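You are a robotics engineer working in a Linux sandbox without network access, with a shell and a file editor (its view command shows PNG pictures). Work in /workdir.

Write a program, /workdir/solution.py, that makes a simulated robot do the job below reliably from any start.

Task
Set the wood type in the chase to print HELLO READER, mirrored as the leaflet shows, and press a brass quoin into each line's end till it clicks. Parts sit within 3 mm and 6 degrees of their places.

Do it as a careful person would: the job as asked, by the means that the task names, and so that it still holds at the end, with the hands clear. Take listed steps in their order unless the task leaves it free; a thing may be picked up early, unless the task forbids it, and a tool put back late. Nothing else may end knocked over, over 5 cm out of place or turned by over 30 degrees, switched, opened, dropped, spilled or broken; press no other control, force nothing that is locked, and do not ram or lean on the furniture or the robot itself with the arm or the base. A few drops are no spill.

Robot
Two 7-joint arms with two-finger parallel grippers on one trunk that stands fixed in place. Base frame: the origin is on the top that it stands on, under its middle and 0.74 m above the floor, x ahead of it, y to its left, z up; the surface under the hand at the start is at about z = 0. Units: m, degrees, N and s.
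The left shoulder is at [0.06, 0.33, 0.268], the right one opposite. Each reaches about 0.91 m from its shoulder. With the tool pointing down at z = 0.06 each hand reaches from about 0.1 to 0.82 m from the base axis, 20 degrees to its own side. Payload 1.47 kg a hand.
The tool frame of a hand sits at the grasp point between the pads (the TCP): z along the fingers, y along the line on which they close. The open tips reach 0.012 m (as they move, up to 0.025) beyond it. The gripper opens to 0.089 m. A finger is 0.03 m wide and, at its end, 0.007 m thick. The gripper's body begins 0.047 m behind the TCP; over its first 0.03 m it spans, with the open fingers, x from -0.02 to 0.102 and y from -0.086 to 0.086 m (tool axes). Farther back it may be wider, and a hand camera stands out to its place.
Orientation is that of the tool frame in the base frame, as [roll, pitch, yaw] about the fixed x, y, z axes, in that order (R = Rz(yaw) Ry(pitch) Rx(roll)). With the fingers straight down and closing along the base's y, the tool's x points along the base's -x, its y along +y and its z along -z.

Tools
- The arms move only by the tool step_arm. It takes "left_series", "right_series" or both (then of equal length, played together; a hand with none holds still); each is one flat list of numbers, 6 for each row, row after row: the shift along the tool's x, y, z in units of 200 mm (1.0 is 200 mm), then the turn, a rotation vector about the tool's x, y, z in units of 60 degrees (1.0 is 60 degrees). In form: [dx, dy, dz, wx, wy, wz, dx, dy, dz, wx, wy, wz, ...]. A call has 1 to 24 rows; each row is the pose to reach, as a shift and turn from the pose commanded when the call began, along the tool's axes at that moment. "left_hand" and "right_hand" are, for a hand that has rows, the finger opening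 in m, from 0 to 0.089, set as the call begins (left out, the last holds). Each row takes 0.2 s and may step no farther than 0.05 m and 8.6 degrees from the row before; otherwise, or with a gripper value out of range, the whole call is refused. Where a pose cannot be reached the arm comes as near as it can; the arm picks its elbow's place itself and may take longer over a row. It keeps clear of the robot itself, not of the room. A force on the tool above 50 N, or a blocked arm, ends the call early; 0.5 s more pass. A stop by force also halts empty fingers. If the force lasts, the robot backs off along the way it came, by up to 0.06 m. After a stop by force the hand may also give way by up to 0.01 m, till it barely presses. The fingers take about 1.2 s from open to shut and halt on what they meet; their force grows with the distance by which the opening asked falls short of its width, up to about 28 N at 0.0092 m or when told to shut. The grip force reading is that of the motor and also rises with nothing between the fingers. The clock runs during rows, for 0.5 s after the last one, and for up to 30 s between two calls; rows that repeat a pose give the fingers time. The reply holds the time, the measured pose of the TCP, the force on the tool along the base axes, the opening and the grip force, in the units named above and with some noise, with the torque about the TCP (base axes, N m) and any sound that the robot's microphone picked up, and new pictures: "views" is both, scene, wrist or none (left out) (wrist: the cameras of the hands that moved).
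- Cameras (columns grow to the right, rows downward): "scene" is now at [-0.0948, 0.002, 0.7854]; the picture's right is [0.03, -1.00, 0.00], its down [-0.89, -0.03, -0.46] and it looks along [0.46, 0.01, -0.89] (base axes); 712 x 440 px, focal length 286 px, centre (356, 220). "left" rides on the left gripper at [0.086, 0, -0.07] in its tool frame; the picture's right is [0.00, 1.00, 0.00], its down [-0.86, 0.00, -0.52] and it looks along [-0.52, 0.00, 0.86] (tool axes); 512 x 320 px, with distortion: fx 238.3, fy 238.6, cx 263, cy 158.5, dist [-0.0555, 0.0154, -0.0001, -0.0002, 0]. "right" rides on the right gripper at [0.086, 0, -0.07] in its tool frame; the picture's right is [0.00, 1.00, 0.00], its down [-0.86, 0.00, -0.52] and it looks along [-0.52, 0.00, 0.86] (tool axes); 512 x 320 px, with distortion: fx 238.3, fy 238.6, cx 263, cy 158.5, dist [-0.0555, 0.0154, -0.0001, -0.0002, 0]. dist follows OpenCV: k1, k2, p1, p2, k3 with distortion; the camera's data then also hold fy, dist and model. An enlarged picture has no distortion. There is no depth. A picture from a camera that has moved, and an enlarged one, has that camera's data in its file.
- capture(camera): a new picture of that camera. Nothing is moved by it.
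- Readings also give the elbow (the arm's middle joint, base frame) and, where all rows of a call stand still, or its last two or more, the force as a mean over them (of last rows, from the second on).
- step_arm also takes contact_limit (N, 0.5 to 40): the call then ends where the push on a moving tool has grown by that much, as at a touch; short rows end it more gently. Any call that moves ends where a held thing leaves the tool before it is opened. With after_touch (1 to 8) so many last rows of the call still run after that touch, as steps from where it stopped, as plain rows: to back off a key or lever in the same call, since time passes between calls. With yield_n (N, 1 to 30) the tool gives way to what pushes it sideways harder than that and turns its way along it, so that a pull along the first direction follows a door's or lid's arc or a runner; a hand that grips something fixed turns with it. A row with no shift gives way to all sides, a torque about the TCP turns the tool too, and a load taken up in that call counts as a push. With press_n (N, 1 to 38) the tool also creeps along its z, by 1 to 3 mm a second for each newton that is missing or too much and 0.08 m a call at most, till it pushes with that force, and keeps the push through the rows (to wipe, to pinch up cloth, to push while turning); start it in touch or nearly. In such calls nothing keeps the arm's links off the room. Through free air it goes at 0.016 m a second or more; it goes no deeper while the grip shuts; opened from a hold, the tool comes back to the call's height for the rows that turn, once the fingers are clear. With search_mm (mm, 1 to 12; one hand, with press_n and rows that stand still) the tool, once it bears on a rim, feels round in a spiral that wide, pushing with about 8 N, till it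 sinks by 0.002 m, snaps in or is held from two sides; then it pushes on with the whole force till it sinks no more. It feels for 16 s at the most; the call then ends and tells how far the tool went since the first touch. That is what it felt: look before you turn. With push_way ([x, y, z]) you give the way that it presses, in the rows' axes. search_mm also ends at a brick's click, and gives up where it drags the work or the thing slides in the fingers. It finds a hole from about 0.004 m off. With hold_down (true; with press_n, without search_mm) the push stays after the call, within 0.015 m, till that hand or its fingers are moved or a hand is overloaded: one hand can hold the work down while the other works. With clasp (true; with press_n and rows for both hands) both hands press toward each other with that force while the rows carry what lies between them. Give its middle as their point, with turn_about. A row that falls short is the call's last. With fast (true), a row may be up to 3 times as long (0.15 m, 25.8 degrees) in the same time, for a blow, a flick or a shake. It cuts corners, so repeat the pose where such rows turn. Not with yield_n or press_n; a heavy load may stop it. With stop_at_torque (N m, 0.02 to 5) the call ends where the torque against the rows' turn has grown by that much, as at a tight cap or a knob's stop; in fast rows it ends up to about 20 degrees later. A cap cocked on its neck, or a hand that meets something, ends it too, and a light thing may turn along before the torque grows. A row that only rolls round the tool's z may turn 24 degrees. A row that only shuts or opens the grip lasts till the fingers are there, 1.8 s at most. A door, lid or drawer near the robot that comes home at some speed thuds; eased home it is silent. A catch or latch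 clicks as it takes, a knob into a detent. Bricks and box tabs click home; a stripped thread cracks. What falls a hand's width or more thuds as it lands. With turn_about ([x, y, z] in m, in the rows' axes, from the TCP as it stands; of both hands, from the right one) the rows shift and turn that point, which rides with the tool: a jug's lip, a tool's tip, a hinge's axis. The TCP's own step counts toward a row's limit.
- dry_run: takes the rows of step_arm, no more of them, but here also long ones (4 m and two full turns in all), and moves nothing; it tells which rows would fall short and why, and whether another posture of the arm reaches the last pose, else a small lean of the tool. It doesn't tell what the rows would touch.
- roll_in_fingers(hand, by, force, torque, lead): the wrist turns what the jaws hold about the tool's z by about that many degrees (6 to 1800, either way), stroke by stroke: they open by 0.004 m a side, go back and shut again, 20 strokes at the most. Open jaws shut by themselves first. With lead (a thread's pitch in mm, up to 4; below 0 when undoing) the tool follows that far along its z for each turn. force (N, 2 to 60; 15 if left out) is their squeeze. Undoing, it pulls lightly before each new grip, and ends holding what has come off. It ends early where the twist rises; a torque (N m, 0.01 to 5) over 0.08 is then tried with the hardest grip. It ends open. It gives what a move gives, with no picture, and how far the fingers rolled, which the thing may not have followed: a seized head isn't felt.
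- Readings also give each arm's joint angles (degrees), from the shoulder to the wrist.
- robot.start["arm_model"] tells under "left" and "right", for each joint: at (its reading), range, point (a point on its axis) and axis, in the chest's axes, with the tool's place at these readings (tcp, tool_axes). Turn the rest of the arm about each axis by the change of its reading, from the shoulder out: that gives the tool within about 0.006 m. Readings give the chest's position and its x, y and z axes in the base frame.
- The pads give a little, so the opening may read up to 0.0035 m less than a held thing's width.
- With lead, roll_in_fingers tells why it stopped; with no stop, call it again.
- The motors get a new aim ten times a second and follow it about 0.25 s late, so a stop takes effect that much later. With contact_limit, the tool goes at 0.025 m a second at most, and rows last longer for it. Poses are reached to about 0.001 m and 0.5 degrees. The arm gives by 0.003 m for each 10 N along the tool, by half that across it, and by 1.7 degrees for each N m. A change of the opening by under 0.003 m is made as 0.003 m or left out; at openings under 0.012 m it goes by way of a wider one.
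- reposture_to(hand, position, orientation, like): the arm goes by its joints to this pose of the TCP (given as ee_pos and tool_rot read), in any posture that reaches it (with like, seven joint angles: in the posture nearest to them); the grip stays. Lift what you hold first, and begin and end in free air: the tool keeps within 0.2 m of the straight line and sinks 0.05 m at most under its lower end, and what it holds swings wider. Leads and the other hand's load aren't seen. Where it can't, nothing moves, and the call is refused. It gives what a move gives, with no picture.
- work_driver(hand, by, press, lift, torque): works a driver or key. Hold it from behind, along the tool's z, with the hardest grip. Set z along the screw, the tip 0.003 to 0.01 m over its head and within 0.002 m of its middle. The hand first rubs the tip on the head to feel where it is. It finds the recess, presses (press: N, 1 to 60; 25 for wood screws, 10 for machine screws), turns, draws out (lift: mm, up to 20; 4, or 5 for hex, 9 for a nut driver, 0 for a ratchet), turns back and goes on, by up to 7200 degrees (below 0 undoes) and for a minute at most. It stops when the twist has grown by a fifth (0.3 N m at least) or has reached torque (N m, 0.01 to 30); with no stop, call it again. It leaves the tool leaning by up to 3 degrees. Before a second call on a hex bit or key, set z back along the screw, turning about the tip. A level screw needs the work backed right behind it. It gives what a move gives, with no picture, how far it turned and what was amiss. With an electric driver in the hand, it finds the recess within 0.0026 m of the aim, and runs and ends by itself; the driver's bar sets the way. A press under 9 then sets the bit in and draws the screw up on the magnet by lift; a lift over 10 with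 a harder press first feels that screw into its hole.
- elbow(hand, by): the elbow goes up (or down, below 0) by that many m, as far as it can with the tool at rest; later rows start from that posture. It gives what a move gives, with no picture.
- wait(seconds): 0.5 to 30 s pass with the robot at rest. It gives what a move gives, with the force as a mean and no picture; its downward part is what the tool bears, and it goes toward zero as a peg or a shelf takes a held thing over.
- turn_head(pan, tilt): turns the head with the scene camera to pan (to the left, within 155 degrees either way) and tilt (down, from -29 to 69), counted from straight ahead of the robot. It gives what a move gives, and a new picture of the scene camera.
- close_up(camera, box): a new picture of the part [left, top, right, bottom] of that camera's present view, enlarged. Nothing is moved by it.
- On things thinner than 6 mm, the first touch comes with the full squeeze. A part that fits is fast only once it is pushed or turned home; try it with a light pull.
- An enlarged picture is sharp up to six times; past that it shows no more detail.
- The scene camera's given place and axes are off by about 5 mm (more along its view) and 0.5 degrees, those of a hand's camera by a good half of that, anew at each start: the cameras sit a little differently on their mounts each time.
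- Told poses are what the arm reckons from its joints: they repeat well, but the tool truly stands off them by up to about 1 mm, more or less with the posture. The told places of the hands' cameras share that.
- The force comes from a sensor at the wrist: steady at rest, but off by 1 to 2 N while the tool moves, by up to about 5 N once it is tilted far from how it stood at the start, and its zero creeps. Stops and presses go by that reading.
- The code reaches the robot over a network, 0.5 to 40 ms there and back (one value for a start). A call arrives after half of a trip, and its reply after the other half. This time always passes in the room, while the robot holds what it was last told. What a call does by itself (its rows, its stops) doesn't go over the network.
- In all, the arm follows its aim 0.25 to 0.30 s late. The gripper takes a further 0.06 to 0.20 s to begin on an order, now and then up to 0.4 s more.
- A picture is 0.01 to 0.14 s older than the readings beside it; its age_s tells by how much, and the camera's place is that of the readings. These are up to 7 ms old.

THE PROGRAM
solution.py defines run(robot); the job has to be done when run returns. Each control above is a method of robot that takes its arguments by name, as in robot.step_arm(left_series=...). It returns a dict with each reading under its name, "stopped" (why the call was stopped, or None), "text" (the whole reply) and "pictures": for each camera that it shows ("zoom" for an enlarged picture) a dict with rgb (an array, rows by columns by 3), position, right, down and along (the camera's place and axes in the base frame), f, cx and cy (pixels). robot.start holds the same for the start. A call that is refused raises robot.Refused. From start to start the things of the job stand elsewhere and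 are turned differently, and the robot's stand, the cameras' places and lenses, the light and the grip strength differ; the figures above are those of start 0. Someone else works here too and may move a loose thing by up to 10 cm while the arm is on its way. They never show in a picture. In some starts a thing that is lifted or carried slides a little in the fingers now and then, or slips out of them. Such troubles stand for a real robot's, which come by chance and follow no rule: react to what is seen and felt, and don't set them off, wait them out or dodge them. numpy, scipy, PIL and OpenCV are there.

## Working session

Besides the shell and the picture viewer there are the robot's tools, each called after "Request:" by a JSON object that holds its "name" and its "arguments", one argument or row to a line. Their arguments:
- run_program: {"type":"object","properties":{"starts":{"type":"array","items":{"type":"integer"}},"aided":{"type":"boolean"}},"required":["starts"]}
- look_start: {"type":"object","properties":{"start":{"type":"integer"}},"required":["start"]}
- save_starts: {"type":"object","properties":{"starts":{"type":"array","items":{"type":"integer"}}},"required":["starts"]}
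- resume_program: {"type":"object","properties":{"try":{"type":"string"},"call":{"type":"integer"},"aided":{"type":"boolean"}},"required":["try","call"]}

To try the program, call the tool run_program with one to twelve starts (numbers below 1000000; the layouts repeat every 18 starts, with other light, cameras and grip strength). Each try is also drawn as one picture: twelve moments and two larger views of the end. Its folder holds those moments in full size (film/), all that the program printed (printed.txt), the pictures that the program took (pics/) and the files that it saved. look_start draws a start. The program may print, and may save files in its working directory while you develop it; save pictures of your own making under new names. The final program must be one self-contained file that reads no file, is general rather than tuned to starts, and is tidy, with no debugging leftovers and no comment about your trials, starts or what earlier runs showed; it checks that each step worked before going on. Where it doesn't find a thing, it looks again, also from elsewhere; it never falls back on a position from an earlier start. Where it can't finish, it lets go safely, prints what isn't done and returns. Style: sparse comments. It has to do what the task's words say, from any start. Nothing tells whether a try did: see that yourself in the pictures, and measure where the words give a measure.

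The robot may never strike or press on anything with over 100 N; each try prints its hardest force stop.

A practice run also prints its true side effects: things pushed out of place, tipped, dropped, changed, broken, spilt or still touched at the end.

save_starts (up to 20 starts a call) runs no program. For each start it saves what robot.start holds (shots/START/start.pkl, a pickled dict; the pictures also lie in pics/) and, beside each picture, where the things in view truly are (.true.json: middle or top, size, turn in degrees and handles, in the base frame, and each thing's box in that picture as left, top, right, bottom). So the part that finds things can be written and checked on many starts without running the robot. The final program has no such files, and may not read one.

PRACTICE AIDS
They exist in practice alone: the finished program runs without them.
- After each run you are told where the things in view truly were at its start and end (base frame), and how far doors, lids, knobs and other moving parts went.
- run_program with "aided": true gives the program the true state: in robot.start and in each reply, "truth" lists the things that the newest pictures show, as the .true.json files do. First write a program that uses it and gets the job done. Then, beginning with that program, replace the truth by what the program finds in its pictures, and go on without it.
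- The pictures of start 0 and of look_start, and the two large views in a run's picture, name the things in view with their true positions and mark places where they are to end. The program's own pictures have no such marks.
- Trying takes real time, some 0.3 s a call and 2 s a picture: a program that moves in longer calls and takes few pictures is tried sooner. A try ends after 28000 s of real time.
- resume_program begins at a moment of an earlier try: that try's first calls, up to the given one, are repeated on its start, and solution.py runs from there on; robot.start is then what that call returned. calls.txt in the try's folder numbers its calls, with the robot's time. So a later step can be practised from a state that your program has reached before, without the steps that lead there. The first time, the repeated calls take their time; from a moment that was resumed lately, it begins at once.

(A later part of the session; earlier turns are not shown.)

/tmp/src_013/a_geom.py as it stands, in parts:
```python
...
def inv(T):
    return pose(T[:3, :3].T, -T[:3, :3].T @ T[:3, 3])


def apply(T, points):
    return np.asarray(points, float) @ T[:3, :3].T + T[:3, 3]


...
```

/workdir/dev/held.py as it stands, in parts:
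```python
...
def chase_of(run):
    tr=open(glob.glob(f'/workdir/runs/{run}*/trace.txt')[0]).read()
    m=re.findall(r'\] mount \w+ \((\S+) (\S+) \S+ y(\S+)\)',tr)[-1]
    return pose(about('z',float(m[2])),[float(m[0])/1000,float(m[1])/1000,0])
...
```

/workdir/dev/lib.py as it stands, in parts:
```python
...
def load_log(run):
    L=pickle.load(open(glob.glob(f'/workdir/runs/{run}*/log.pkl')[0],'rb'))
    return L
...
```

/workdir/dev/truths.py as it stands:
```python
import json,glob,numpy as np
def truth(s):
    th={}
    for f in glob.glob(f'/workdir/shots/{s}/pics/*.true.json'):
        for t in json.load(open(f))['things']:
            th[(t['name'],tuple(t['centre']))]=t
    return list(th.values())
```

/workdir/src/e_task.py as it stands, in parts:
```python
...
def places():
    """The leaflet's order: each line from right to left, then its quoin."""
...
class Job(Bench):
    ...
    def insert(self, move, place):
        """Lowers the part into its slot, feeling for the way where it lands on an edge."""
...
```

```bash
cd /workdir && cat runs/014_start112/trace.txt | cut -c1-220 | head -150; cat runs/014_start112/printed.txt
```

```text
[8 p0 t10]   travel l 26 [ 19. -31.   4.  81.  -3. 119.  21.] [ 0.  0. -0. -0. -0.  0.  0.] 
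[14 p0 t16]   travel r 26 [ 24. -30.   2.  80.  -5. 119.  24.] [ 0. -0. -0.  0.  0. -0.  0.] 
[25 p4 t16] chase scene [0.81, 0.24, 0.17, 0.24] (316.8 15.4 0.0 y-90.3) 0.901
[45 p4 t16] leaflet (-84.0 200.0 0.0 y0.0) 1.1894987
[45 p4 t16] clutter scene (411.5 -468.0 0.0 y90.0) [ 69.   40.5 190. ]
[45 p4 t16] clutter scene (313.6 -643.5 0.0 y2.1) [ 31.3  61.8 190. ]
[45 p4 t16] clutter scene (275.0 -435.0 0.0 y90.0) [93. 51. 28.]
[45 p4 t16] clutter scene (314.0 -724.5 0.0 y90.0) [25.5 33.  28. ]
[45 p4 t16] clutter left (281.0 -420.0 0.0 y90.0) [84. 51. 28.]
[45 p4 t16] clutter right (401.0 -460.5 0.0 y90.0) [ 64.5  30.  190. ]
[45 p4 t16] clutter right (285.5 -633.0 0.0 y90.0) [ 54.   31.5 190. ]
[45 p4 t16] clutter right (275.0 -429.0 0.0 y90.0) [93. 51. 28.]
[45 p4 t16] clutter right (285.5 -711.0 0.0 y90.0) [27.  34.5 28. ]
[54 p4 t31]   travel l 14 [-10.  -6.  60. 142.   8.  42. 133.] [-3. -1.  3. -0.  1. -0. -0.] 
[56 p5 t31] calibration view left (316.1 26.5 110.5 y89.7) (319.5 22.4 0.3 y-90.2) 0.835
[59 p5 t35]   travel l 14 [ 17. -30.  43. 147.  -2.  43.  59.] [-0. -0.  0.  0.  1. -0. -1.] 
[61 p6 t35] calibration view left (299.4 16.3 215.9 y-0.3) (319.5 18.9 1.3 y-90.2) 0.759
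[65 p6 t39]   travel l 14 [ 35.   0.  16. 138.  -0.  42. -39.] [ 1. -0. -1.  0.  0. -0. -0.] 
[67 p7 t39] calibration view left (317.4 4.2 110.5 y-90.3) (316.1 17.8 0.3 y-90.2) 0.774
[67 p7 t39] mount left (317.8 20.1 0.0 y-89.9) [-2.1  2.8  1.6] [ 4.4  2.8 -4.8] 0.153
[70 p7 t42]   travel l 14 [  9. -32.   8.  81.   1. 119.  17.] [ 1.  0.  0. -0. -0. -0.  0.] 
[74 p7 t46]   travel r 14 [  2.   3.  51. 136.  -4.  42. 145.] [-2.  0.  2.  0. -1. -0.  1.] 
[76 p8 t46] calibration view right (318.1 9.8 110.0 y-89.9) (316.4 24.2 1.3 y-90.3) 0.704
[80 p8 t50]   travel r 14 [ 18. -21.  45. 140. -11.  43.  69.] [-1. -0.  1.  0.  1.  0. -1.] 
[82 p9 t50] calibration view right (299.9 20.4 215.1 y0.1) (313.5 20.6 1.9 y-90.3) 0.742
[85 p9 t54]   travel r 14 [ 33.   6.  22. 132.  -3.  43. -33.] [ 1. -0. -1.  0.  0. -0. -0.] 
[86 p10 t54] calibration view right (317.5 30.4 110.0 y90.1) (315.4 18.1 2.0 y-90.3) 0.841
[86 p10 t54] mount right (315.9 21.1 0.0 y-90.7) [ 1.8 -4.3  0.2] [-4.5 -6.7  5.6] 0.305
[90 p10 t58]   travel r 15 [  8. -32.   8.  81.   2. 119.  16.] [-0.  0.  0. -0. -0.  0.  0.] 
[91 p11 t58] scene mount (313.4 14.8 6.0 y-90.4) 0.829 [-2.8  4.3  5.5] [ 4.3 -4.2  6.5]
[116 p11 t58] leaflet (-84.0 200.0 0.0 y0.0) 1.2474352
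[116 p11 t58] clutter scene (407.0 -457.5 0.0 y90.0) [ 67.5  39.  190. ]
[116 p11 t58] clutter scene (308.0 -628.5 0.0 y90.0) [ 61.5  30.  190. ]
[116 p11 t58] clutter scene (272.0 -423.0 0.0 y0.0) [51. 93. 28.]
[116 p11 t58] clutter scene (307.0 -711.3 0.0 y87.0) [25.9 35.  28. ]
[116 p11 t58] clutter left (285.5 -418.5 0.0 y0.0) [49.5 85.5 28. ]
[116 p11 t58] clutter right (401.0 -457.5 0.0 y90.0) [ 64.5  30.  190. ]
[116 p11 t58] clutter right (284.0 -630.1 0.0 y86.8) [ 54.5  32.1 190. ]
[116 p11 t58] clutter right (275.0 -427.5 0.0 y90.0) [91.5 51.  28. ]
[116 p11 t58] clutter right (282.5 -708.0 0.0 y90.0) [27.  34.5 28. ]
[124 p12 t58] scan scene E0.98(453,133) L0.98(213,61) L0.98(353,165) B0.96(253,186) O0.99(302,274) P0.99(388,244) H0.95(439,26)
[126 p13 t58] scan scene B0.96(253,186) L0.97(213,61) D0.94(125,113)
[131 p14 t58] scan scene F0.97(248,-262) A0.98(455,-200) E0.96(464,-36) H0.97(439,26) R0.95(230,2) R0.96(377,-151) E0.96(274,-155)
[134 p15 t58] scan scene F0.96(248,-262) R0.97(230,2) q0.74(114,-31) q0.66(39,-111)
[136 p16 t58] scan left P0.98(388,243) B0.96(254,183) O0.99(302,273) E0.98(455,133) L0.98(354,163)
[137 p17 t58] scan left B0.96(254,183) D0.95(127,109) L0.98(215,58)
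[139 p18 t58] scan left E0.98(468,-37) F0.98(254,-268) A0.99(463,-203) H0.98(442,25) R0.98(383,-155) E0.98(279,-160) R0.97(233,-1)
[142 p19 t58] scan left R0.97(233,-1) E0.98(279,-160) L0.98(215,58) F0.98(254,-268) q0.85(117,-36) q0.81(43,-118)
[145 p20 t58] scan right E0.97(454,133) B0.98(254,188) O0.99(303,277) L0.98(354,166) P0.98(389,246) H0.95(439,26) E0.94(464,-37)
[147 p21 t58] scan right O0.99(303,277) L0.96(213,63) D0.96(124,116) R0.95(230,4) B0.98(253,188)
[149 p22 t58] scan right A0.97(455,-201) F0.97(247,-263) R0.94(377,-152) E0.95(274,-155) E0.96(464,-37)
[152 p23 t58] scan right R0.95(230,3) F0.97(247,-263) E0.93(274,-155) q0.81(113,-30) q0.68(36,-110)
[152 p23 t58] parts E0.98(453,133) P0.99(388,244) O0.99(302,273) L0.98(215,58) E0.98(468,-37) A0.99(463,-203) H0.98(442,25) R0.98(383,-155) E0.98(279,-160) R0.97(233,-1) F0.98(254,-268) q0.85(117,-36) q0.81(43,-118) B0.9
[153 p23 t58] MOVE the H of HELLO right direct (440.2 29.3 36.5 y-64.1) lean 0 0.042 [-4.9  0.  25. ]
[156 p23 t76]   travel r 16 [  6.  27.  41. 114. -24.  48. 124.] [-4.  1.  4. -0. -3.  1.  2.] 
[157 p24 t76] hover H0.968(439.1,26.2,11.5)
[157 p24 t76]   off 3.522 0.848 12.000
[160 p24 t80] grip 30.100 24.900 [ 0.   0.  -0.6]
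[164 p24 t84]   travel r 6 [  5.   7.  42. 140.  -8.  35. 144.] [-1.  0.  2. -0. -1.  1.  1.] 
[164 p25 t84] held [ 0.  -1.2  0. ] 1.533 0.780
[164 p25 t84] slot [ 1.1  0.8 -0.4] 0.891 1.977
[167 p25 t86] insert [0. 0. 0.] 8.800 [-0.1  0.1 -0.1] True
[169 p25 t88] insert [0.  0.7 0. ] -0.200 [-1.  -0.3  0.2] True
[171 p25 t89] slide [ 0.2 -0.4  0. ] [-2.5  1.7 -0.7] False
[174 p26 t92] placed the H of HELLO (1.2 0.8 0.0 y-0.1) 0.969 True
[174 p26 t92] MOVE the E of HELLO right direct (283.7 -153.5 36.5 y-125.8) lean 0 0.042 [-7.5 -0.  25. ]
[176 p26 t94]   travel r 6 [  5. -26.  38. 164.  25.  40. 146.] [-0.  0.  1. -0.  0.  0. -0.] 
[176 p27 t94] hover E0.965(275.8,-158.5,11.5)
[176 p27 t94]   off 3.640 1.239 12.000
[180 p27 t98] grip 30.100 24.200 [ 0.2  0.1 -0.3]
[185 p27 t102]   travel r 8 [  2.  12.  48. 135. -15.  38. 152.] [-2.  0.  2. -0. -1.  0.  0.] 
[185 p28 t102] held [-1.  -1.4  0. ] 2.191 0.813
[186 p28 t102] slot [ 0.   0.3 -0.4] 0.896 1.637
[188 p28 t104] insert [0. 0. 0.] 0.100 [-0.3  0.1  0.2] True
[190 p28 t105] slide [ 1.2 -0.   1.1] [ 0.   0.3 -0.4] False
[192 p29 t108] placed the E of HELLO (0.6 0.4 0.0 y-0.2) 0.934 True
[192 p29 t108] MOVE the L of HELLO right direct (207.8 61.3 36.5 y-23.9) lean 0 0.042 [-8.3 -0.  25. ]
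[194 p29 t111]   travel r 10 [  5.   9.  64. 138. -13.  38. 103.] [ 1. -0. -1. -0.  1.  0. -1.] 
[195 p30 t111] hover R0.969(229.8,-0.6,11.5) L0.951(212.5,58.7,11.5)
[195 p30 t111]   off 2.914 1.202 12.000
[198 p30 t115] grip 30.100 25.400 [0.2 0.1 0. ]
[204 p30 t120]   travel r 12 [  8.  15.  43. 131. -16.  39. 154.] [ 1. -0. -1.  0.  0. -0.  0.] 
[205 p31 t120] held [ 0.4 -1.7  0. ] 1.722 0.810
[205 p31 t120] slot [ 0.  -0.1 -0.4] 0.894 1.516
[208 p31 t122] insert [0. 0. 0.] -0.100 [-0.2 -0.1  0.8] True
[209 p31 t123] slide [-0.3 -0.1  1.1] [ 0.1  1.9 -0.7] False
[212 p32 t126] placed the L of HELLO (1.4 0.1 0.0 y-1.2) 0.962 True
[212 p32 t126] MOVE the L of HELLO right direct (358.5 159.4 36.5 y-53.7) lean 0 0.042 [-8.2  0.  25. ]
[214 p32 t128]   travel r 6 [ 23.  37.  43. 100. -30.  55. 132.] [-0. -0.  0.  0. -0. -0.  0.] 
[215 p33 t128] hover L0.969(351.4,164.6,11.5)
[215 p33 t128]   off 2.651 0.074 5.651
[218 p33 t132] grip 30.100 24.900 [-0.1 -0.2 -0.2]
[235 p33 t145]   travel r 48 [ 25.  15.  29. 128. -12.  39. -28.] [-5.  1.  6. -0. -2.  0.  2.] 
[236 p34 t145] held [-2.3 -1.5  0. ] 5.669 0.680
[236 p34 t145] slot [ 0.  -0.6  0.1] 0.984 0.837
[238 p34 t147] insert [0. 0. 0.] -0.200 [0.7 0.  0.3] True
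[240 p34 t148] slide [-0.2 -0.3  1. ] [ 0.4  2.1 -0.7] False
[243 p35 t151] placed the L of HELLO (-0.7 -0.9 0.0 y-0.1) 0.986 True
[243 p35 t151] MOVE the O of HELLO right direct (297.3 269.2 36.5 y39.2) lean 0 0.042 [-5.8  0.  25. ]
[245 p35 t154]   travel r 8 [ 55.  44.  19.  79. -15.  60.  37.] [-0. -0.  1.  0. -1. -0.  0.] 
[246 p36 t154] hover 
[250 p36 t158]   travel r 14 [ 39.  40.  43.  69. -14.  71. -53.] [-0.  0.  1. -0. -0.  0. -0.] 
[251 p37 t158] scan right O0.99(218,288)
[251 p38 t158] scan right P0.98(384,242) B0.97(249,183) E0.96(451,129)
[251 p38 t158] MOVE the O of HELLO right direct (222.1 292.0 36.5 y45.7) lean 0 0.042 [ 5.8 -0.  25. ]
[254 p38 t161]   travel r 13 [ 61.  44.  20.  79. -16.  60.  38.] [-0. -0.  1.  1. -0. -0.  0.] 
[255 p39 t161] hover O0.985(218.9,288.5,11.5)
[255 p39 t161]   off 1.007 0.174 12.000
[258 p39 t166] grip 30.100 25.400 [ 0.  -0.3 -0.4]
[263 p39 t169]   travel r 9 [ 26.  18.  28. 124. -13.  40. -26.] [-0. -0.  1.  0. -0.  0.  0.] 
[264 p40 t169] held [1.4 1.5 0. ] 4.507 0.752
[264 p40 t169] slot [-1.  -0.9  0. ] 0.890 0.621
[267 p40 t172] insert [0. 0. 0.] -0.600 [-0.2  0.1  0. ] True
[268 p40 t173] slide [ 0.1 -0.1  0.5] [ 2.2  0.3 -0.6] False
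[271 p41 t176] placed the O of HELLO (-1.6 -1.1 0.0 y-0.4) 0.966 True
[272 p41 t176] MOVE the quoin of HELLO right staging (124.7 -46.0 29.7 y-52.4) lean -20 0.042 [-21.7  -0.   12.4]
[276 p41 t182]   travel r 21 [ 40. -28.  31. 170.  57.  38.  74.] [ 0. -0. -0.  0.  0. -0. -0.] 
[277 p42 t182] hover q0.834(115.3,-35.8,8.0)
[277 p42 t182]   off 1.822 2.741 3.345
[281 p42 t186] grip 30.100 25.900 [ 0.1 -0.1 -0.2]
[297 p42 t197]   travel r 43 [  67.   61.  -15.   64.   29.  118. -167.] [ 2.  0. -3. -0.  2.  0. -1.] 
[300 p42 t200] set down (196.3 82.5 11.5 y-142.4) 0.590 [ 0.8 -0.5  0.4]
[302 p42 t202] MOVE the quoin of HELLO right direct (204.2 88.6 37.5 y-142.4) lean -0 0.042 [-10.   -0.   27.5]
[305 p42 t205]   travel r 10 [  94.    8.  -24.  133.    6.   40. -151.] [ 2.  0. -2.  0. -0. -0.  0.] 
[305 p43 t205] hover q0.589(194.9,83.9,10.0)
[305 p43 t205]   off 1.989 0.568 12.000
[309 p43 t209] grip 30.100 24.700 [ 0.   0.1 -0.4]
[323 p43 t221]   travel r 46 [117.  42. -68. 117.  49.  56. 114.] [-0. -1.  1.  0. -1. -0.  0.] 
[323 p44 t221] held [ 0.3 -1.5 -0. ] 5.109 0.708
[323 p44 t221] slot [ 1.  -1.  -0.8] 0.917 0.508
[326 p44 t224] insert [0. 0. 0.] -0.400 [-0.3 -0.5  0.5] True
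[330 p44 t229] touch -0.000 [-0.2  0.1  0.4] False
[332 p44 t230] press 12 -0.200 [-3.5 -1.6 10.7] False
[335 p44 t232] press 20 -0.500 [-6.7 -4.4 19.7] False
[337 p44 t234]   heard snap
[337 p44 t234] press 28 -1.400 [-10.   -8.3  27.4] True
[338 p45 t235] placed the quoin of HELLO (1.9 -0.2 0.0 y-0.5) 0.745 True
[339 p45 t235] MOVE the R of READER right direct (223.6 -0.3 36.5 y177.8) lean 0 0.042 [-6.2 -0.  25. ]
[345 p45 t245]   travel r 39 [ 114.   -7.  -51.  148.  -10.   37. -107.] [ 0. -0. -0.  0. -0. -0.  0.] 
[345 p46 t245] hover R0.953(228.7,0.1,11.5)
[345 p46 t245]   off 1.268 0.557 10.279
[348 p46 t249] grip 30.100 24.500 [-0.3  0.2 -0.2]
[354 p46 t254]   travel r 15 [100.  -3. -48. 149.  -4.  34. -34.] [ 0. -0. -0. -0. -1.  0.  1.] 
[354 p47 t254] held [ 2.6 -1.3  0. ] 1.749 0.745
[354 p47 t254] slot [ 1.2  0.4 -0.4] 0.938 1.685
[357 p47 t256] insert [0. 0. 0.] 0.200 [0.2 0.  0.2] True
[358 p47 t258] slide [-2.8  0.1  1.8] [-0.1  6.2 -1.8] False
[360 p48 t260] placed the R of READER (-0.4 0.4 0.0 y-1.2) 0.969 True
[361 p48 t260] MOVE the E of READER right direct (448.1 138.7 36.5 y130.3) lean 0 0.042 [-7.5  0.  25. ]
[363 p48 t263]   travel r 6 [ 77.  41. -34.  90.  26.  57. -96.] [ 3.  1. -4.  0.  3.  1. -1.] 
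the R of READER: it slid in the fingers
the R of READER: it slid in the fingers
the quoin of READER: stopped on the way: stopped in row 8 (left hand): the held thing left the tool; the commanded pose is now the measured one
Both lines are set and locked.
```

```bash
cd /workdir && for s in 109 110 111 112 113 114 115 116 117 118 119 120; do echo "== $s"; cut -c1-150 runs/014_start$s/printed.txt | sort | uniq -c | sort -rn | head -8; tail -1 runs/014_start$s/trace.txt; done
```

```text
== 109
      1 the quoin of READER: stopped on the way: stopped in row 20 (right hand): the held thing left the tool; the commanded pose is now the measured one
      1 the H of HELLO: it slid in the fingers
      1 the A of READER: it slid in the fingers
      1 Both lines are set and locked.
[726 p79 t592] END
== 110
      6 the L of HELLO: it slid in the fingers
      2 the L of HELLO: it does not go in
      1 the L of HELLO: it does not sit right
      1 Stopped: the L of HELLO could not be set
      1 Not done: the L of HELLO, the L of HELLO, the O of HELLO, the quoin of HELLO, the R of READER, the E of READER, the A of READER, the D of READER, the 
[555 p52 t396] END
== 111
     10 the E of HELLO: it slid in the fingers
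      1 Stopped: the E of HELLO could not be set
      1 Not done: the E of HELLO, the L of HELLO, the L of HELLO, the O of HELLO, the quoin of HELLO, the R of READER, the E of READER, the A of READER, the D
[450 p49 t334] END
== 112
      2 the R of READER: it slid in the fingers
      1 the quoin of READER: stopped on the way: stopped in row 8 (left hand): the held thing left the tool; the commanded pose is now the measured one
      1 Both lines are set and locked.
[644 p74 t507] END
== 113
      7 the H of HELLO: it slid in the fingers
      1 Stopped: the H of HELLO could not be set
      1 Not done: the H of HELLO, the E of HELLO, the L of HELLO, the L of HELLO, the O of HELLO, the quoin of HELLO, the R of READER, the E of READER, the A 
[326 p39 t238] END
== 114
     10 the D of READER: none is in sight
      8 the R of READER: it slid in the fingers
      1 Stopped: the D of READER could not be set
      1 Not done: the D of READER, the E of READER, the R of READER, the quoin of READER
[2015 p801 t1769] END
== 115
      4 the H of HELLO: it slid in the fingers
      1 the L of HELLO: it slid in the fingers
      1 the E of HELLO: it slipped out
      1 the E of HELLO: it slid in the fingers
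      1 Stopped: stopped on the way: stopped in row 14 (right hand): the held thing left the tool; the commanded pose is now the measured one
      1 Not done: the L of HELLO, the O of HELLO, the quoin of HELLO, the R of READER, the E of READER, the A of READER, the D of READER, the E of READER, the
[476 p83 t361] END
== 116
     12 the R of READER: it slid in the fingers
      4 the L of HELLO: it slid in the fingers
      3 the E of READER: it slid in the fingers
      2 the L of HELLO: the fingers met something
      1 Stopped: the R of READER could not be set
      1 Not done: the R of READER, the quoin of READER
[1048 p106 t888] END
== 117
      1 the quoin of READER: stopped on the way: stopped in row 4 (right hand): the held thing left the tool; the commanded pose is now the measured one
      1 the R of READER: no way to the chase
      1 Both lines are set and locked.
[672 p70 t527] END
== 118
      4 the R of READER: it slid in the fingers
      4 the L of HELLO: it slid in the fingers
      4 the H of HELLO: it slid in the fingers
      3 the E of READER: it slid in the fingers
      1 the quoin of READER: no way to the chase
      1 the D of READER: it slid in the fingers
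      1 Both lines are set and locked.
[939 p98 t801] END
== 119
      1 the H of HELLO: it slid in the fingers
      1 Stopped: stopped on the way: stopped in row 13 (left hand): the arm was blocked (forearm on something outside); the commanded pose is now the measured
      1 Not done: the H of HELLO, the E of HELLO, the L of HELLO, the L of HELLO, the O of HELLO, the quoin of HELLO, the R of READER, the E of READER, the A 
[465 p130 t343] END
== 120
      2 the H of HELLO: it slid in the fingers
      1 the quoin of HELLO: it slipped out
      1 Both lines are set and locked.
[685 p82 t558] END
```

```bash
cd /workdir && python - <<'E'
import sys; sys.path.insert(0,'dev')
from lib import *
L=load_log('014_start115')
for i in (39,):
    print(L[i]['truth'])
E
ls runs/014_start115/pics | head -5; ls runs/014_start115/pics | wc -l
```

```text
[{'name': 'letter h block', 'centre': [0.344, -0.03, 0.02], 'size': [0.026, 0.03, 0.023], 'yaw': -90.0, 'tilt': 0, 'foot_top_z': [0.008, 0.031]}, {'name': 'letter e block', 'centre': [0.352, -0.172, 0.012], 'size': [0.021, 0.03, 0.023], 'yaw': -7.0, 'tilt': 0, 'foot_top_z': [0.0, 0.023]}, {'name': 'letter l block', 'centre': [0.177, 0.073, 0.012], 'size': [0.02, 0.03, 0.023], 'yaw': -92.0, 'tilt': 0, 'foot_top_z': [0.0, 0.023]}, {'name': 'letter l block', 'centre': [0.486, -0.197, 0.012], 'size': [0.02, 0.03, 0.023], 'yaw': -102.0, 'tilt': 0, 'foot_top_z': [0.0, 0.023]}, {'name': 'letter o block', 'centre': [0.325, 0.171, 0.012], 'size': [0.024, 0.03, 0.023], 'yaw': 9.0, 'tilt': 0, 'foot_top_z': [0.0, 0.023]}, {'name': 'letter r block', 'centre': [0.4, -0.079, 0.012], 'size': [0.024, 0.03, 0.023], 'yaw': -139.0, 'tilt': 0, 'foot_top_z': [0.0, 0.023]}, {'name': 'letter e block', 'centre': [0.336, 0.262, 0.012], 'size': [0.021, 0.03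, 0.023], 'yaw': -144.0, 'tilt': 0, 'foot_top_z': [0.0, 0.023]}, {'name': 'letter a block', 'centre': [0.42, 0.045, 0.012], 'size': [0.027, 0.03, 0.023], 'yaw': -140.0, 'tilt': 0, 'foot_top_z': [0.0, 0.023]}, {'name': 'letter d block', 'centre': [0.316, 0.359, 0.012], 'size': [0.025, 0.03, 0.023], 'yaw': -65.0, 'tilt': 0, 'foot_top_z': [0.0, 0.023]}, {'name': 'letter e block', 'centre': [0.189, -0.005, 0.015], 'size': [0.021, 0.03, 0.023], 'yaw': 67.0, 'tilt': 90, 'foot_top_z': [0.0, 0.03]}, {'name': 'letter r block', 'centre': [0.152, 0.331, 0.012], 'size': [0.024, 0.03, 0.023], 'yaw': 84.0, 'tilt': 0, 'foot_top_z': [0.0, 0.023]}, {'name': 'brass quoin', 'centre': [0.102, -0.051, 0.008], 'size': [0.016, 0.03, 0.02], 'yaw': 52.0, 'tilt': 90, 'foot_top_z': [0.0, 0.016]}, {'name': 'brass quoin', 'centre': [0.546, -0.218, 0.008], 'size': [0.016, 0.03, 0.02], 'yaw': 145.0, 'tilt': 90, 'foot_top_z': [0.0, 0.016]}, {'name': 'letter b block', 'centre': [0.253, 0.185, 0.012], 'size': [0.023, 0.03, 0.023], 'yaw': -90.0, 'tilt': 0, 'foot_top_z': [0.0, 0.023]}, {'name': 'letter f block', 'centre': [0.253, -0.265, 0.012], 'size': [0.02, 0.03, 0.023], 'yaw': -95.0, 'tilt': 0, 'foot_top_z': [0.0, 0.023]}, {'name': 'letter p block', 'centre': [0.387, 0.245, 0.012], 'size': [0.022, 0.03, 0.023], 'yaw': -89.0, 'tilt': 0, 'foot_top_z': [0.0, 0.023]}]
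000_left.json
000_left.png
000_right.json
000_right.png
000_scene.json
172
```

```bash
cd /workdir && for s in 109 110 111 112 113 114 115 116 117 118 119 120; do echo "== $s"; grep -E "\] (insert|slide|placed|TROUBLE)" runs/014_start$s/trace.txt | grep -v "slid in" | sed -E 's/^\[[^]]*\] //' | awk '{ if ($1=="insert") {gsub(/\[ +/,"["); printf "%s | ", substr($0,8,24)} else if ($1=="slide") printf "SL%s ", substr($0,6,40); else print substr($0,1,70) }' | cut -c1-260; done
```

```text
== 109
[0. 0. 0.] 0.900 [-0.1   | SL [-2.7 -0.1  1.4] [0.2 5.5 1.9] False placed the H of HELLO (-1.1 -0.7 0.0 y0.3) 0.979 True
[0. 0. 0.] 2.600 [-0.2   | SL [-0.5 -0.4  3.4] [0.2 2.8 1.4] False placed the E of HELLO (-1.4 -1.2 0.0 y0.7) 0.981 True
[0. 0. 0.] 0.200 [0.  0. | SL [-3.2  0.4  0.6] [-0.2  8.6  3.3] False placed the L of HELLO (-1.9 -0.1 0.0 y-0.2) 0.968 True
[0. 0. 0.] 0.100 [0.  0. | SL [-0.8 -0.3  0.7] [0.7 2.6 0.4] False placed the L of HELLO (-0.9 -1.3 0.0 y0.4) 0.987 True
[0. 0. 0.] -0.400 [-0.2  | SL [-0.6  0.3  0.3] [0.2 3.8 1.5] False placed the O of HELLO (-0.9 -0.4 0.0 y0.4) 0.961 True
[0. 0. 0.] 1.100 [0.5 0. | placed the quoin of HELLO (0.9 -0.2 0.0 y0.1) 0.645 True
[0. 0. 0.] -0.300 [0.4 0 | SL [-1.1 -0.1  1.1] [-0.2  3.5  0.4] False placed the R of READER (-0.5 -0.4 0.0 y-0.1) 0.972 True
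[0. 0. 0.] -0.200 [0.  0 | SL [-1.8 -0.   1.3] [-0.2  4.3 -0.5] False placed the E of READER (-0.4 -0.1 0.0 y0.3) 0.977 True
[0. 0. 0.] 0.200 [-0.1   | SL [-1.3  0.1  1.5] [-1.9  4.   1.1] False placed the A of READER (0.1 0.6 0.0 y0.1) 0.965 True
[0. 0. 0.] 0.800 [-0.2   | SL [-0.   0.2  1.7] [-1.7  2.3  0.4] False placed the D of READER (0.1 0.6 0.0 y0.1) 0.931 True
[0. 0. 0.] -0.100 [0.2 0 | SL [-0.2 -0.   0.5] [0.3 0.6 0.4] False placed the E of READER (-0.6 -0.2 0.0 y0.2) 0.950 True
[0. 0. 0.] 0.900 [0.3 0. | SL [ 0.1 -0.4  2. ] [0.4 2.7 0.4] False placed the R of READER (-0.0 -0.2 0.0 y0.3) 0.923 True
TROUBLE stopped on the way: stopped in row 20 (right hand): the held t
[0. 0. 0.] 20.700 [0.4 0 | [-1.5  0.   0. ] 1.300 [ | placed the quoin of READER (0.8 0.0 0.0 y-0.0) 0.610 True
== 110
[0. 0. 0.] 0.400 [0.4 -0 | SL [-0.7  0.1  1.2] [-0.7  0.   0. ] False placed the H of HELLO (0.1 -0.7 0.0 y0.0) 0.983 True
[0. 0. 0.] 0.200 [1.1 -0 | SL [-0.1 -0.1  1. ] [-0.8  1.8  0.6] False placed the E of HELLO (-0.2 -0.8 0.0 y1.4) 0.976 True
[0. 0. 0.] 21.900 [1.  0 | [-1.5  0.   0. ] 0.300 [ | SL [-3.6 -0.   1.1] [0.8 0.6 0.2] True placed the L of HELLO (-3.7 0.1 0.0 y0.6) 0.985 False
TROUBLE it does not sit right
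[0. 0. 0.] 27.000 [0.8 0 | [-1.5  0.   0. ] 26.900  | [1.5 0.  0. ] 26.400 [-0 | [-3.  0.  0.] 26.200 [1. | [3. 0. 0.] 26.200 [1.2 0 | TROUBLE it does not go in
[0. 0. 0.] 25.100 [0.7 0 | [-1.5  0.   0. ] 25.100  | [1.5 0.  0. ] 25.000 [0. | [-3.  0.  0.] 25.000 [0. | [3. 0. 0.] 25.000 [0.8 0 | TROUBLE it does not go in
== 111
[0. 0. 0.] 0.400 [-0.2   | SL [-0.1  0.1  1. ] [-0.5  0.  -0.6] False placed the H of HELLO (0.7 0.2 0.0 y-0.1) 0.978 True
== 112
[0. 0. 0.] 8.800 [-0.1   | [0.  0.7 0. ] -0.200 [-1 | SL [ 0.2 -0.4  0. ] [-2.5  1.7 -0.7] False placed the H of HELLO (1.2 0.8 0.0 y-0.1) 0.969 True
[0. 0. 0.] 0.100 [-0.3   | SL [ 1.2 -0.   1.1] [ 0.   0.3 -0.4] False placed the E of HELLO (0.6 0.4 0.0 y-0.2) 0.934 True
[0. 0. 0.] -0.100 [-0.2  | SL [-0.3 -0.1  1.1] [ 0.1  1.9 -0.7] False placed the L of HELLO (1.4 0.1 0.0 y-1.2) 0.962 True
[0. 0. 0.] -0.200 [0.7 0 | SL [-0.2 -0.3  1. ] [ 0.4  2.1 -0.7] False placed the L of HELLO (-0.7 -0.9 0.0 y-0.1) 0.986 True
[0. 0. 0.] -0.600 [-0.2  | SL [ 0.1 -0.1  0.5] [ 2.2  0.3 -0.6] False placed the O of HELLO (-1.6 -1.1 0.0 y-0.4) 0.966 True
[0. 0. 0.] -0.400 [-0.3  | placed the quoin of HELLO (1.9 -0.2 0.0 y-0.5) 0.745 True
[0. 0. 0.] 0.200 [0.2 0. | SL [-2.8  0.1  1.8] [-0.1  6.2 -1.8] False placed the R of READER (-0.4 0.4 0.0 y-1.2) 0.969 True
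[0. 0. 0.] -0.300 [-0.4  | SL [-0.7  0.   0.8] [ 0.1  2.3 -0.7] False placed the E of READER (-0.5 -0.5 0.0 y0.1) 0.979 True
[0. 0. 0.] -0.300 [-0.3  | SL [ 0.5 -0.3  0.7] [-0.1  0.1 -0.6] False placed the A of READER (-1.2 0.5 0.0 y-0.7) 0.961 True
[0. 0. 0.] 0.200 [0.  0. | SL [ 0.2 -0.   1.5] [-0.2  2.1 -0.3] False placed the D of READER (1.6 0.1 0.0 y-0.8) 0.929 True
[0. 0. 0.] -0.700 [-0.2  | SL [1.  0.1 0.3] [-0.1  0.3 -0.5] False placed the E of READER (0.1 -0.1 0.0 y-0.6) 0.933 True
[0. 0. 0.] 0.900 [-0.2   | SL [-0.4  0.2  2.4] [ 1.6  0.6 -0.3] False placed the R of READER (0.1 -1.6 0.0 y-0.4) 0.975 True
TROUBLE stopped on the way: stopped in row 8 (left hand): the held thi
[0. 0. 0.] 2.000 [0.6  0 | placed the quoin of READER (-0.1 0.9 0.0 y0.9) 0.743 True
== 113
== 114
[0. 0. 0.] 9.700 [0.5 -0 | [0.  0.7 0. ] -0.300 [0. | SL [0.9 0.2 0.7] [ 2.2  0.5 -0.3] False placed the H of HELLO (1.6 -1.8 0.0 y0.3) 0.973 True
[0. 0. 0.] 9.600 [0.9 0. | [0.  0.7 0. ] -0.100 [-0 | SL [-1.4  0.   1.5] [ 1.1  4.  -1.2] False placed the E of HELLO (0.2 2.9 0.0 y-0.0) 0.969 True
[0. 0. 0.] -0.600 [-0.1  | SL [-0.  -0.5  0.2] [-0.8 -0.2  0.4] False placed the L of HELLO (-0.0 -1.6 0.0 y-0.1) 0.971 True
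[0. 0. 0.] -0.300 [0.5 0 | SL [-0.3  0.5  0.9] [ 2.5  0.6 -0.1] False placed the L of HELLO (0.3 1.9 0.0 y-0.3) 0.971 True
[0. 0. 0.] -0.400 [0.5 0 | SL [0.7 0.1 0.5] [ 0.2  0.8 -0.8] False placed the O of HELLO (1.6 -1.9 0.0 y1.1) 0.952 True
[0. 0. 0.] 9.100 [0.6 -0 | [0.  0.7 0. ] 1.000 [0.6 | placed the quoin of HELLO (1.5 1.6 0.0 y0.1) 0.827 True
[0. 0. 0.] 0.100 [-0.5 - | SL [-1.  -0.2  0.6] [-0.1  2.7  0.6] False placed the R of READER (-0.4 1.0 0.0 y0.9) 0.970 True
[0. 0. 0.] 1.400 [-0.3   | SL [-2.5  0.3  1.7] [1.  6.7 2.1] False placed the E of READER (-0.5 0.7 0.0 y0.3) 0.965 True
[0. 0. 0.] 0.000 [0.  0. | SL [-2.2 -0.1  0.5] [1.  7.1 1.7] False placed the A of READER (-0.3 0.1 0.0 y0.5) 0.972 True
TROUBLE none is in sight
TROUBLE none is in sight
TROUBLE none is in sight
TROUBLE none is in sight
TROUBLE none is in sight
TROUBLE none is in sight
TROUBLE none is in sight
TROUBLE none is in sight
TROUBLE none is in sight
TROUBLE none is in sight
== 115
[0. 0. 0.] -0.700 [0.  0 | SL [-0.7 -0.2  0.4] [-0.6  3.6 -1.5] False placed the H of HELLO (0.2 -0.3 0.0 y-0.2) 0.982 True
TROUBLE it slipped out
[0. 0. 0.] -0.100 [-0.1  | SL [ 0.  -0.2  1. ] [-0.1  0.4  0.3] False placed the E of HELLO (0.4 -1.0 0.0 y0.2) 0.973 True
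[0. 0. 0.] 0.100 [-0.1   | SL [-0.  -0.1  1. ] [-0.1  0.7  0. ] False placed the L of HELLO (0.5 -1.0 0.0 y-0.1) 0.980 True
== 116
[0. 0. 0.] -0.200 [-0.3  | SL [-1.4 -0.2  0. ] [-1.4  3.   1.4] False placed the H of HELLO (-1.1 -1.0 0.0 y-1.0) 0.977 True
[0. 0. 0.] 0.700 [-0.5   | SL [-0.6  0.5  1.3] [-0.8  1.1  0. ] False placed the E of HELLO (0.5 -0.8 0.0 y-1.2) 0.974 True
TROUBLE the fingers met something
TROUBLE the fingers met something
[0. 0. 0.] -0.300 [-0.2  | SL [-0.5 -0.2  0.7] [0.1 0.3 0.1] False placed the L of HELLO (1.0 -1.1 0.0 y-0.8) 0.982 True
[0. 0. 0.] -0.200 [-0.4  | SL [-0.6  0.1  0.7] [-0.2 -0.2 -0.2] False placed the L of HELLO (1.0 -0.8 0.0 y-0.7) 0.981 True
[0. 0. 0.] 0.700 [-0.4   | SL [0.1 0.2 1.5] [-0.6  0.1  0.2] False placed the O of HELLO (0.4 -0.3 0.0 y-0.1) 0.957 True
[0. 0. 0.] 0.300 [-1.3   | placed the quoin of HELLO (1.3 -0.6 0.0 y-1.7) 0.988 True
[0. 0. 0.] -0.400 [0.  - | SL [-0.7  0.   0.9] [ 0.7  1.5 -0.1] False placed the R of READER (-2.0 -0.8 0.0 y0.3) 0.963 True
[0. 0. 0.] 21.400 [0.3 - | [-1.5  0.   0. ] -0.100  | SL [-3.8 -0.4  1.2] [-0.5  0.9 -0.6] True placed the E of READER (-0.3 -0.5 0.0 y0.1) 0.967 True
[0. 0. 0.] -0.800 [0.4 0 | SL [-0.9 -0.3  0.8] [ 0.1  3.4 -0.4] False placed the A of READER (-0.3 -0.2 0.0 y0.1) 0.974 True
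[0. 0. 0.] 10.300 [0.5 - | [0.  0.7 0. ] 10.300 [0. | [0.  -0.7  0. ] 0.400 [0 | SL [-1.1 -0.1  1.2] [ 0.6  2.4 -0.4] False placed the D of READER (-0.3 -0.8 0.0 y0.5) 0.969 True
[0. 0. 0.] 0.300 [0.1 -0 | SL [-0.  -0.3  1.2] [ 0.7  2.3 -0.4] False placed the E of READER (-1.6 0.2 0.0 y1.0) 0.961 True
== 117
[0. 0. 0.] -0.100 [0.2 - | SL [-0.9 -0.1  1. ] [2.2 1.4 1.1] False placed the H of HELLO (-1.6 -1.2 0.0 y0.0) 0.972 True
[0. 0. 0.] 0.000 [0.3 -0 | SL [-1.4 -0.4  0.4] [0.5 3.  1. ] False placed the E of HELLO (-0.2 -1.5 0.0 y0.4) 0.982 True
[0. 0. 0.] -0.100 [0.5 - | SL [-3.1 -0.1  0.4] [0.  5.6 2.7] False placed the L of HELLO (-0.8 -1.4 0.0 y-0.3) 0.969 True
[0. 0. 0.] -0.200 [-0.3  | SL [-0.6  0.   1.5] [ 0.6  1.5 -0.1] False placed the L of HELLO (-0.6 -0.7 0.0 y-0.4) 0.970 True
[0. 0. 0.] 0.900 [0.1 0. | SL [0.8 0.1 1.5] [ 0.4  0.3 -0.3] False placed the O of HELLO (0.0 -0.5 0.0 y0.6) 0.971 True
[0. 0. 0.] 0.700 [0.3  0 | placed the quoin of HELLO (1.2 -0.3 0.0 y-0.2) 0.586 True
TROUBLE no way to the chase
[0. 0. 0.] -0.200 [-0.4  | SL [-2.  -0.1  1.2] [ 0.8  3.2 -0.9] False placed the R of READER (-1.2 -0.6 0.0 y-0.2) 0.946 True
[0. 0. 0.] 0.400 [-0.3 - | SL [-2.5 -0.1  1.4] [ 0.2  4.9 -1.1] False placed the E of READER (-1.0 0.0 0.0 y-0.0) 0.945 True
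[0. 0. 0.] 0.300 [-0.4 - | SL [-0.6  0.3  1.6] [ 0.9  2.7 -0.3] False placed the A of READER (-0.2 -0.8 0.0 y0.1) 0.981 True
[0. 0. 0.] 0.300 [-0.3 - | SL [-2.9  0.1  1.2] [-0.2  8.2  3.2] False placed the D of READER (-1.5 -0.3 0.0 y-0.3) 0.940 True
[0. 0. 0.] 0.200 [-0.1   | SL [-0.2 -0.   0.9] [-0.1  2.3  0.6] False placed the E of READER (-1.4 -0.5 0.0 y0.5) 0.944 True
[0. 0. 0.] 0.300 [-0.3   | SL [-1.7 -0.2  2.2] [-0.2  4.8 -0.6] False placed the R of READER (-0.9 -0.6 0.0 y-0.2) 0.930 True
TROUBLE stopped on the way: stopped in row 4 (right hand): the held th
[0. 0. 0.] 20.900 [0.2 0 | [-1.5  0.   0. ] 0.700 [ | placed the quoin of READER (-1.1 -0.2 0.0 y-0.2) 0.690 True
== 118
[0. 0. 0.] -0.700 [0.2 - | SL [0.6 0.  0.2] [ 0.2  0.  -0.2] False placed the H of HELLO (0.7 -0.9 0.0 y-0.4) 0.975 True
[0. 0. 0.] 0.500 [0.1 -0 | SL [-0.2 -0.3  1. ] [ 0.1 -0.4  0. ] False placed the E of HELLO (0.2 -0.4 0.0 y0.5) 0.969 True
[0. 0. 0.] 0.200 [-0.2 - | SL [-0.4  0.3  1.2] [ 0.   2.6 -0.1] False placed the L of HELLO (1.1 0.1 0.0 y-0.1) 0.981 True
[0. 0. 0.] 0.200 [-0.1   | SL [-0.9  0.1  1. ] [0.7 3.5 0.4] False placed the L of HELLO (-0.2 0.2 0.0 y-0.4) 0.974 True
[0. 0. 0.] -0.300 [-0.1  | SL [-0.4  0.1  0.3] [-0.4  0.8  0.1] False placed the O of HELLO (-0.2 0.5 0.0 y0.5) 0.963 True
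[0. 0. 0.] 1.800 [-0.6   | placed the quoin of HELLO (-0.4 0.2 0.0 y-0.4) 0.982 True
[0. 0. 0.] -0.800 [0.5 - | SL [-0.4  0.  -0.1] [ 0.2  2.7 -0.1] False placed the R of READER (0.2 -0.4 0.0 y-0.3) 0.962 True
[0. 0. 0.] 0.400 [0.5 0. | SL [-2.1 -0.   0.7] [0.5 4.2 0.5] False placed the E of READER (-0.6 -0.3 0.0 y0.3) 0.965 True
[0. 0. 0.] -0.100 [-0.1  | SL [-0.7  0.1  0.6] [0.4 2.6 0.2] False placed the A of READER (0.8 -0.3 0.0 y-0.3) 0.971 True
[0. 0. 0.] -0.400 [0.4 0 | SL [-0.1  0.   0.2] [0.2 1.6 0. ] False placed the D of READER (0.1 -0.0 0.0 y-0.1) 0.967 True
[0. 0. 0.] 9.800 [0.3  0 | [0.  0.7 0. ] 9.900 [0.5 | [0.  -0.7  0. ] 9.600 [1 | [0.  1.4 0. ] 9.500 [0.4 | [0.  -1.4  0. ] 8.500 [- | [0.  2.1 0. ] 9.400 [0.8 | [0.  -2.1  0. ] -0.400 [ | SL [0.7 0.1 0.3] [ 0.2  1.5 -0.5] False placed the E of READER (0.8 0.1
[0. 0. 0.] 0.300 [0.1 0. | SL [ 0.5 -0.1  1.3] [0.3 1.5 0.6] False placed the R of READER (-1.2 0.6 0.0 y0.4) 0.967 True
TROUBLE no way to the chase
[0. 0. 0.] 1.000 [-0.2   | placed the quoin of READER (1.2 -0.2 0.0 y-0.1) 0.667 True
== 119
== 120
[0. 0. 0.] -0.800 [-0.2  | SL [-1.  -0.2  0.3] [-0.1  5.   0.5] False placed the H of HELLO (-0.2 -0.2 0.0 y0.0) 0.978 True
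[0. 0. 0.] 3.400 [-0.2   | SL [-0.8 -0.3  4.9] [0.2 3.  1. ] False placed the E of HELLO (-0.6 -0.5 0.0 y-0.5) 0.919 True
[0. 0. 0.] 0.000 [-0.1   | SL [ 0.4 -0.2  1.2] [0.4 3.9 0.4] False placed the L of HELLO (-0.5 -0.4 0.0 y-0.5) 0.957 True
[0. 0. 0.] 0.000 [-0.4   | SL [0.1 0.1 0.8] [-0.1  0.5  0. ] False placed the L of HELLO (-0.8 -0.5 0.0 y-0.3) 0.988 True
[0. 0. 0.] -0.100 [0.1 0 | SL [-0.4  0.1  1.1] [0.1 4.6 0.1] False placed the O of HELLO (-0.2 -0.7 0.0 y2.1) 0.922 True
TROUBLE it slipped out
[0. 0. 0.] 0.800 [0.1 1. | placed the quoin of HELLO (0.3 0.1 0.0 y-0.2) 0.731 True
[0. 0. 0.] 0.500 [-0.4   | SL [-1.6  0.   0.5] [-1.   5.7  0.9] False placed the R of READER (0.5 0.1 0.0 y0.1) 0.959 True
[0. 0. 0.] 0.500 [0.  0. | SL [-0.1 -0.1  1.4] [ 0.   0.  -0.1] False placed the E of READER (0.4 0.1 0.0 y0.4) 0.977 True
[0. 0. 0.] 0.300 [-0.3   | SL [0. 0. 1.] [-0.1  0.4 -0.2] False placed the A of READER (-0.2 0.0 0.0 y-0.2) 0.978 True
[0. 0. 0.] 1.900 [-0.2   | SL [-3.2  0.3  3. ] [-0.4  1.5  0.5] True placed the D of READER (-0.7 0.4 0.0 y0.7) 0.906 True
[0. 0. 0.] -0.400 [-0.5  | SL [ 0.5 -0.3 -0. ] [-0.5  0.9  0.5] False placed the E of READER (-0.4 -0.2 0.0 y-0.1) 0.923 True
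[0. 0. 0.] 0.200 [-0.1   | SL [-0.3 -0.1  0.7] [-1.   4.  -0.1] False placed the R of READER (-0.9 -0.2 0.0 y-0.5) 0.930 True
[0. 0. 0.] 0.700 [-1.2   | placed the quoin of READER (1.3 -0.3 0.0 y0.2) 0.582 True
```

```bash
cd /workdir && grep -n -B12 -A3 "does not sit" runs/014_start110/trace.txt | cut -c1-200; python - <<'E'
import sys; sys.path.insert(0,'dev')
from held import *
L=load_log('014_start110'); c=chase_of('014_start110')
print(c[:3,3])
prev=None
for i,l in enumerate(L):
    if l.get('truth'):
        s=[(t['name'][7],(apply(inv(c),t['centre'])*1000).round(1).tolist(),t['yaw'],t['tilt']) for t in l['truth'] if 'block' in t['name'] and 0.017<t['centre'][2]<0.03]
        if s!=prev: print(i+1,s)
        prev=s
print([ (str(p),p.T[0,3]*1000) for p in places()])
E
```

```text
99-[387 p36 t252] MOVE the L of HELLO right direct (419.8 -196.2 36.5 y-178.9) lean -0 0.042 [-8.2  0.  25. ]
100-[387 p36 t254]   travel r 1 [  12.   -2.    8.  146.    1.   36. -161.] [ 0. -0. -0. -0. -0.  0.  0.] 
101-[388 p37 t254] hover L0.972(411.5,-195.7,11.5)
102-[388 p37 t254]   off 0.657 0.998 12.000
103-[391 p37 t257] grip 30.000 24.800 [0.6 0.  0.6]
104-[403 p37 t267]   travel r 35 [  6. -11.  41. 155.  14.  34.  78.] [-1. -0.  1. -0.  0. -0.  0.] 
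105-[403 p38 t267] held [-1.1  2.   0. ] 5.612 0.601
106-[403 p38 t267] slot [-0.1  0.5  0.1] 0.891 -1.578
107-[405 p38 t268] insert [0. 0. 0.] 21.900 [1.  0.1 1.2] True
108-[409 p38 t271] insert [-1.5  0.   0. ] 0.300 [0.8 0.2 0.5] True
109-[411 p38 t273] slide [-3.6 -0.   1.1] [0.8 0.6 0.2] True
110-[414 p39 t276] placed the L of HELLO (-3.7 0.1 0.0 y0.6) 0.985 False
111:[414 p39 t276] TROUBLE it does not sit right
112-[414 p39 t276] MOVE the L of HELLO right direct (296.7 -92.4 44.5 y-43.2) lean 0 0.042 [-8.2 -0.  25. ]
113-[415 p39 t277]   travel r 1 [  8. -15.  39. 154.  16.  39.  76.] [-0. -0.  0.  0. -0. -0.  1.] 
114-[415 p40 t277] hover E0.974(369.6,-67.8,11.5) L0.950(299.2,-94.9,11.5)
[ 0.28 -0.11  0.  ]
1 []
29 [('h', [49.7, 24.6, 20.0], -44.0, 0)]
32 [('h', [49.7, 24.6, 20.0], -44.0, 0), ('e', [26.3, 24.4, 20.0], -44.0, 0)]
39 [('h', [50.4, 23.9, 20.0], -45.0, 0), ('l', [6.5, 24.8, 20.0], -44.0, 0), ('e', [27.0, 25.1, 20.0], -45.0, 0)]
45 [('h', [51.1, 24.6, 20.0], -45.0, 0), ('l', [5.8, 25.6, 20.0], -45.0, 0), ('e', [27.0, 25.1, 20.0], -45.0, 0)]
[('the H of HELLO', np.float64(51.150000000000006)), ('the E of HELLO', np.float64(27.550000000000008)), ('the L of HELLO', np.float64(7.250000000000008)), ('the L of HELLO', np.float64(-12.249999999999991)), ('the O of HELLO', np.float64(-34.224999999999994)), ('the quoin of HELLO', np.float64(-55.324999999999996)), ('the R of READER', np.float64(68.04999999999998)), ('the E of READER', np.float64(45.69999999999999)), ('the A of READER', np.float64(21.549999999999986)), ('the D of READER', np.float64(-4.700000000000012)), ('the E of READER', np.float64(-27.900000000000013)), ('the R of READER', np.float64(-50.250000000000014)), ('the quoin of READER', np.float64(-70.95))]
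```

```bash
cd /workdir && cat dev/cal.py dev/cal2.py; cat dev/truths.py
```

```text
from held import *
def cals(run):
    L=load_log(run); tr=open(glob.glob(f'/workdir/runs/{run}*/trace.txt')[0]).read().splitlines(); out=[]
    guess=None
    for l in tr:
        m=re.search(r'\] (?:chase \w+ \[.*\]|mount \w+) \((\S+) (\S+) \S+ y(\S+)\)',l)
        if m and (' chase ' in l or float(l.split()[-1])<0.7): guess=pose(about('z',float(m[3])),[float(m[1])/1000,float(m[2])/1000,0])
        if 'calibration view' in l:
            p=int(re.search(r' p(\d+)',l).group(1))-1
            out.append(dict(l=L[p],guess=guess,line=l,run=run))
    return out
if __name__=='__main__':
    ims=[]
    for r,k in ((109,3),(110,3),(114,3),(114,5),(110,4),(116,0)):
        c=cals('014_start%d'%r)[k]; v=view_of(c['l']); im=v.rgb.astype(np.uint8).copy()
        T,share=fit_chase(v,c['guess'],v.cover(fingers_of(c['l'],OPEN),2*MM)); print(r,T[:3,3]*1000,share)
        draw(im,v,CHASE_OUTLINE,T,(255,0,0)); ims.append(im)
    tile(ims,2,scale=1.3)
from cal import *
TRUE={s:pose(about('z',-90),[0.318,0.02+dy,0]) for s,dy in ((109,0),(112,0),(113,0),(114,.1),(115,0),(116,.05),(117,0),(118,0),(120,-.3))}
out={}
for s in range(109,121):
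    C=cals('014_start%d'%s)
    for hand in HANDS:
        S=[]; t=time.time()
        for c in C:
            if c['l']['camera']!=hand: continue
            v=view_of(c['l'],I4); T,share=fit_chase(v,c['guess'],v.cover(fingers_of(c['l'],OPEN),2*MM)); S.append((v,T,share))
        m,ch,rms=solve_mount([x[:2] for x in S],c['guess'],MOUNT,ON_TABLE)
        out[s,hand]=([(x[0].told,x[1],x[2]) for x in S],m,ch)
        print(s,hand[0],[round(x[2],2) for x in S],'z',np.array([x[1][2,3]*1000 for x in S]).round(1),'yaw',np.array([heading(x[1][:3,0]) for x in S]).round(1),'|',ch[:2,3]*1000,round(heading(ch[:3,0]),2),m[:3,3]*1000,(rotvec(m[:3,:3])*1000).round(1),round(rms,2),'%.1fs'%(time.time()-t))
pickle.dump(out,open('/tmp/cal2.pkl','wb'))
import json,glob,numpy as np
def truth(s):
    th={}
    for f in glob.glob(f'/workdir/shots/{s}/pics/*.true.json'):
        for t in json.load(open(f))['things']:
            th[(t['name'],tuple(t['centre']))]=t
    return list(th.values())
```

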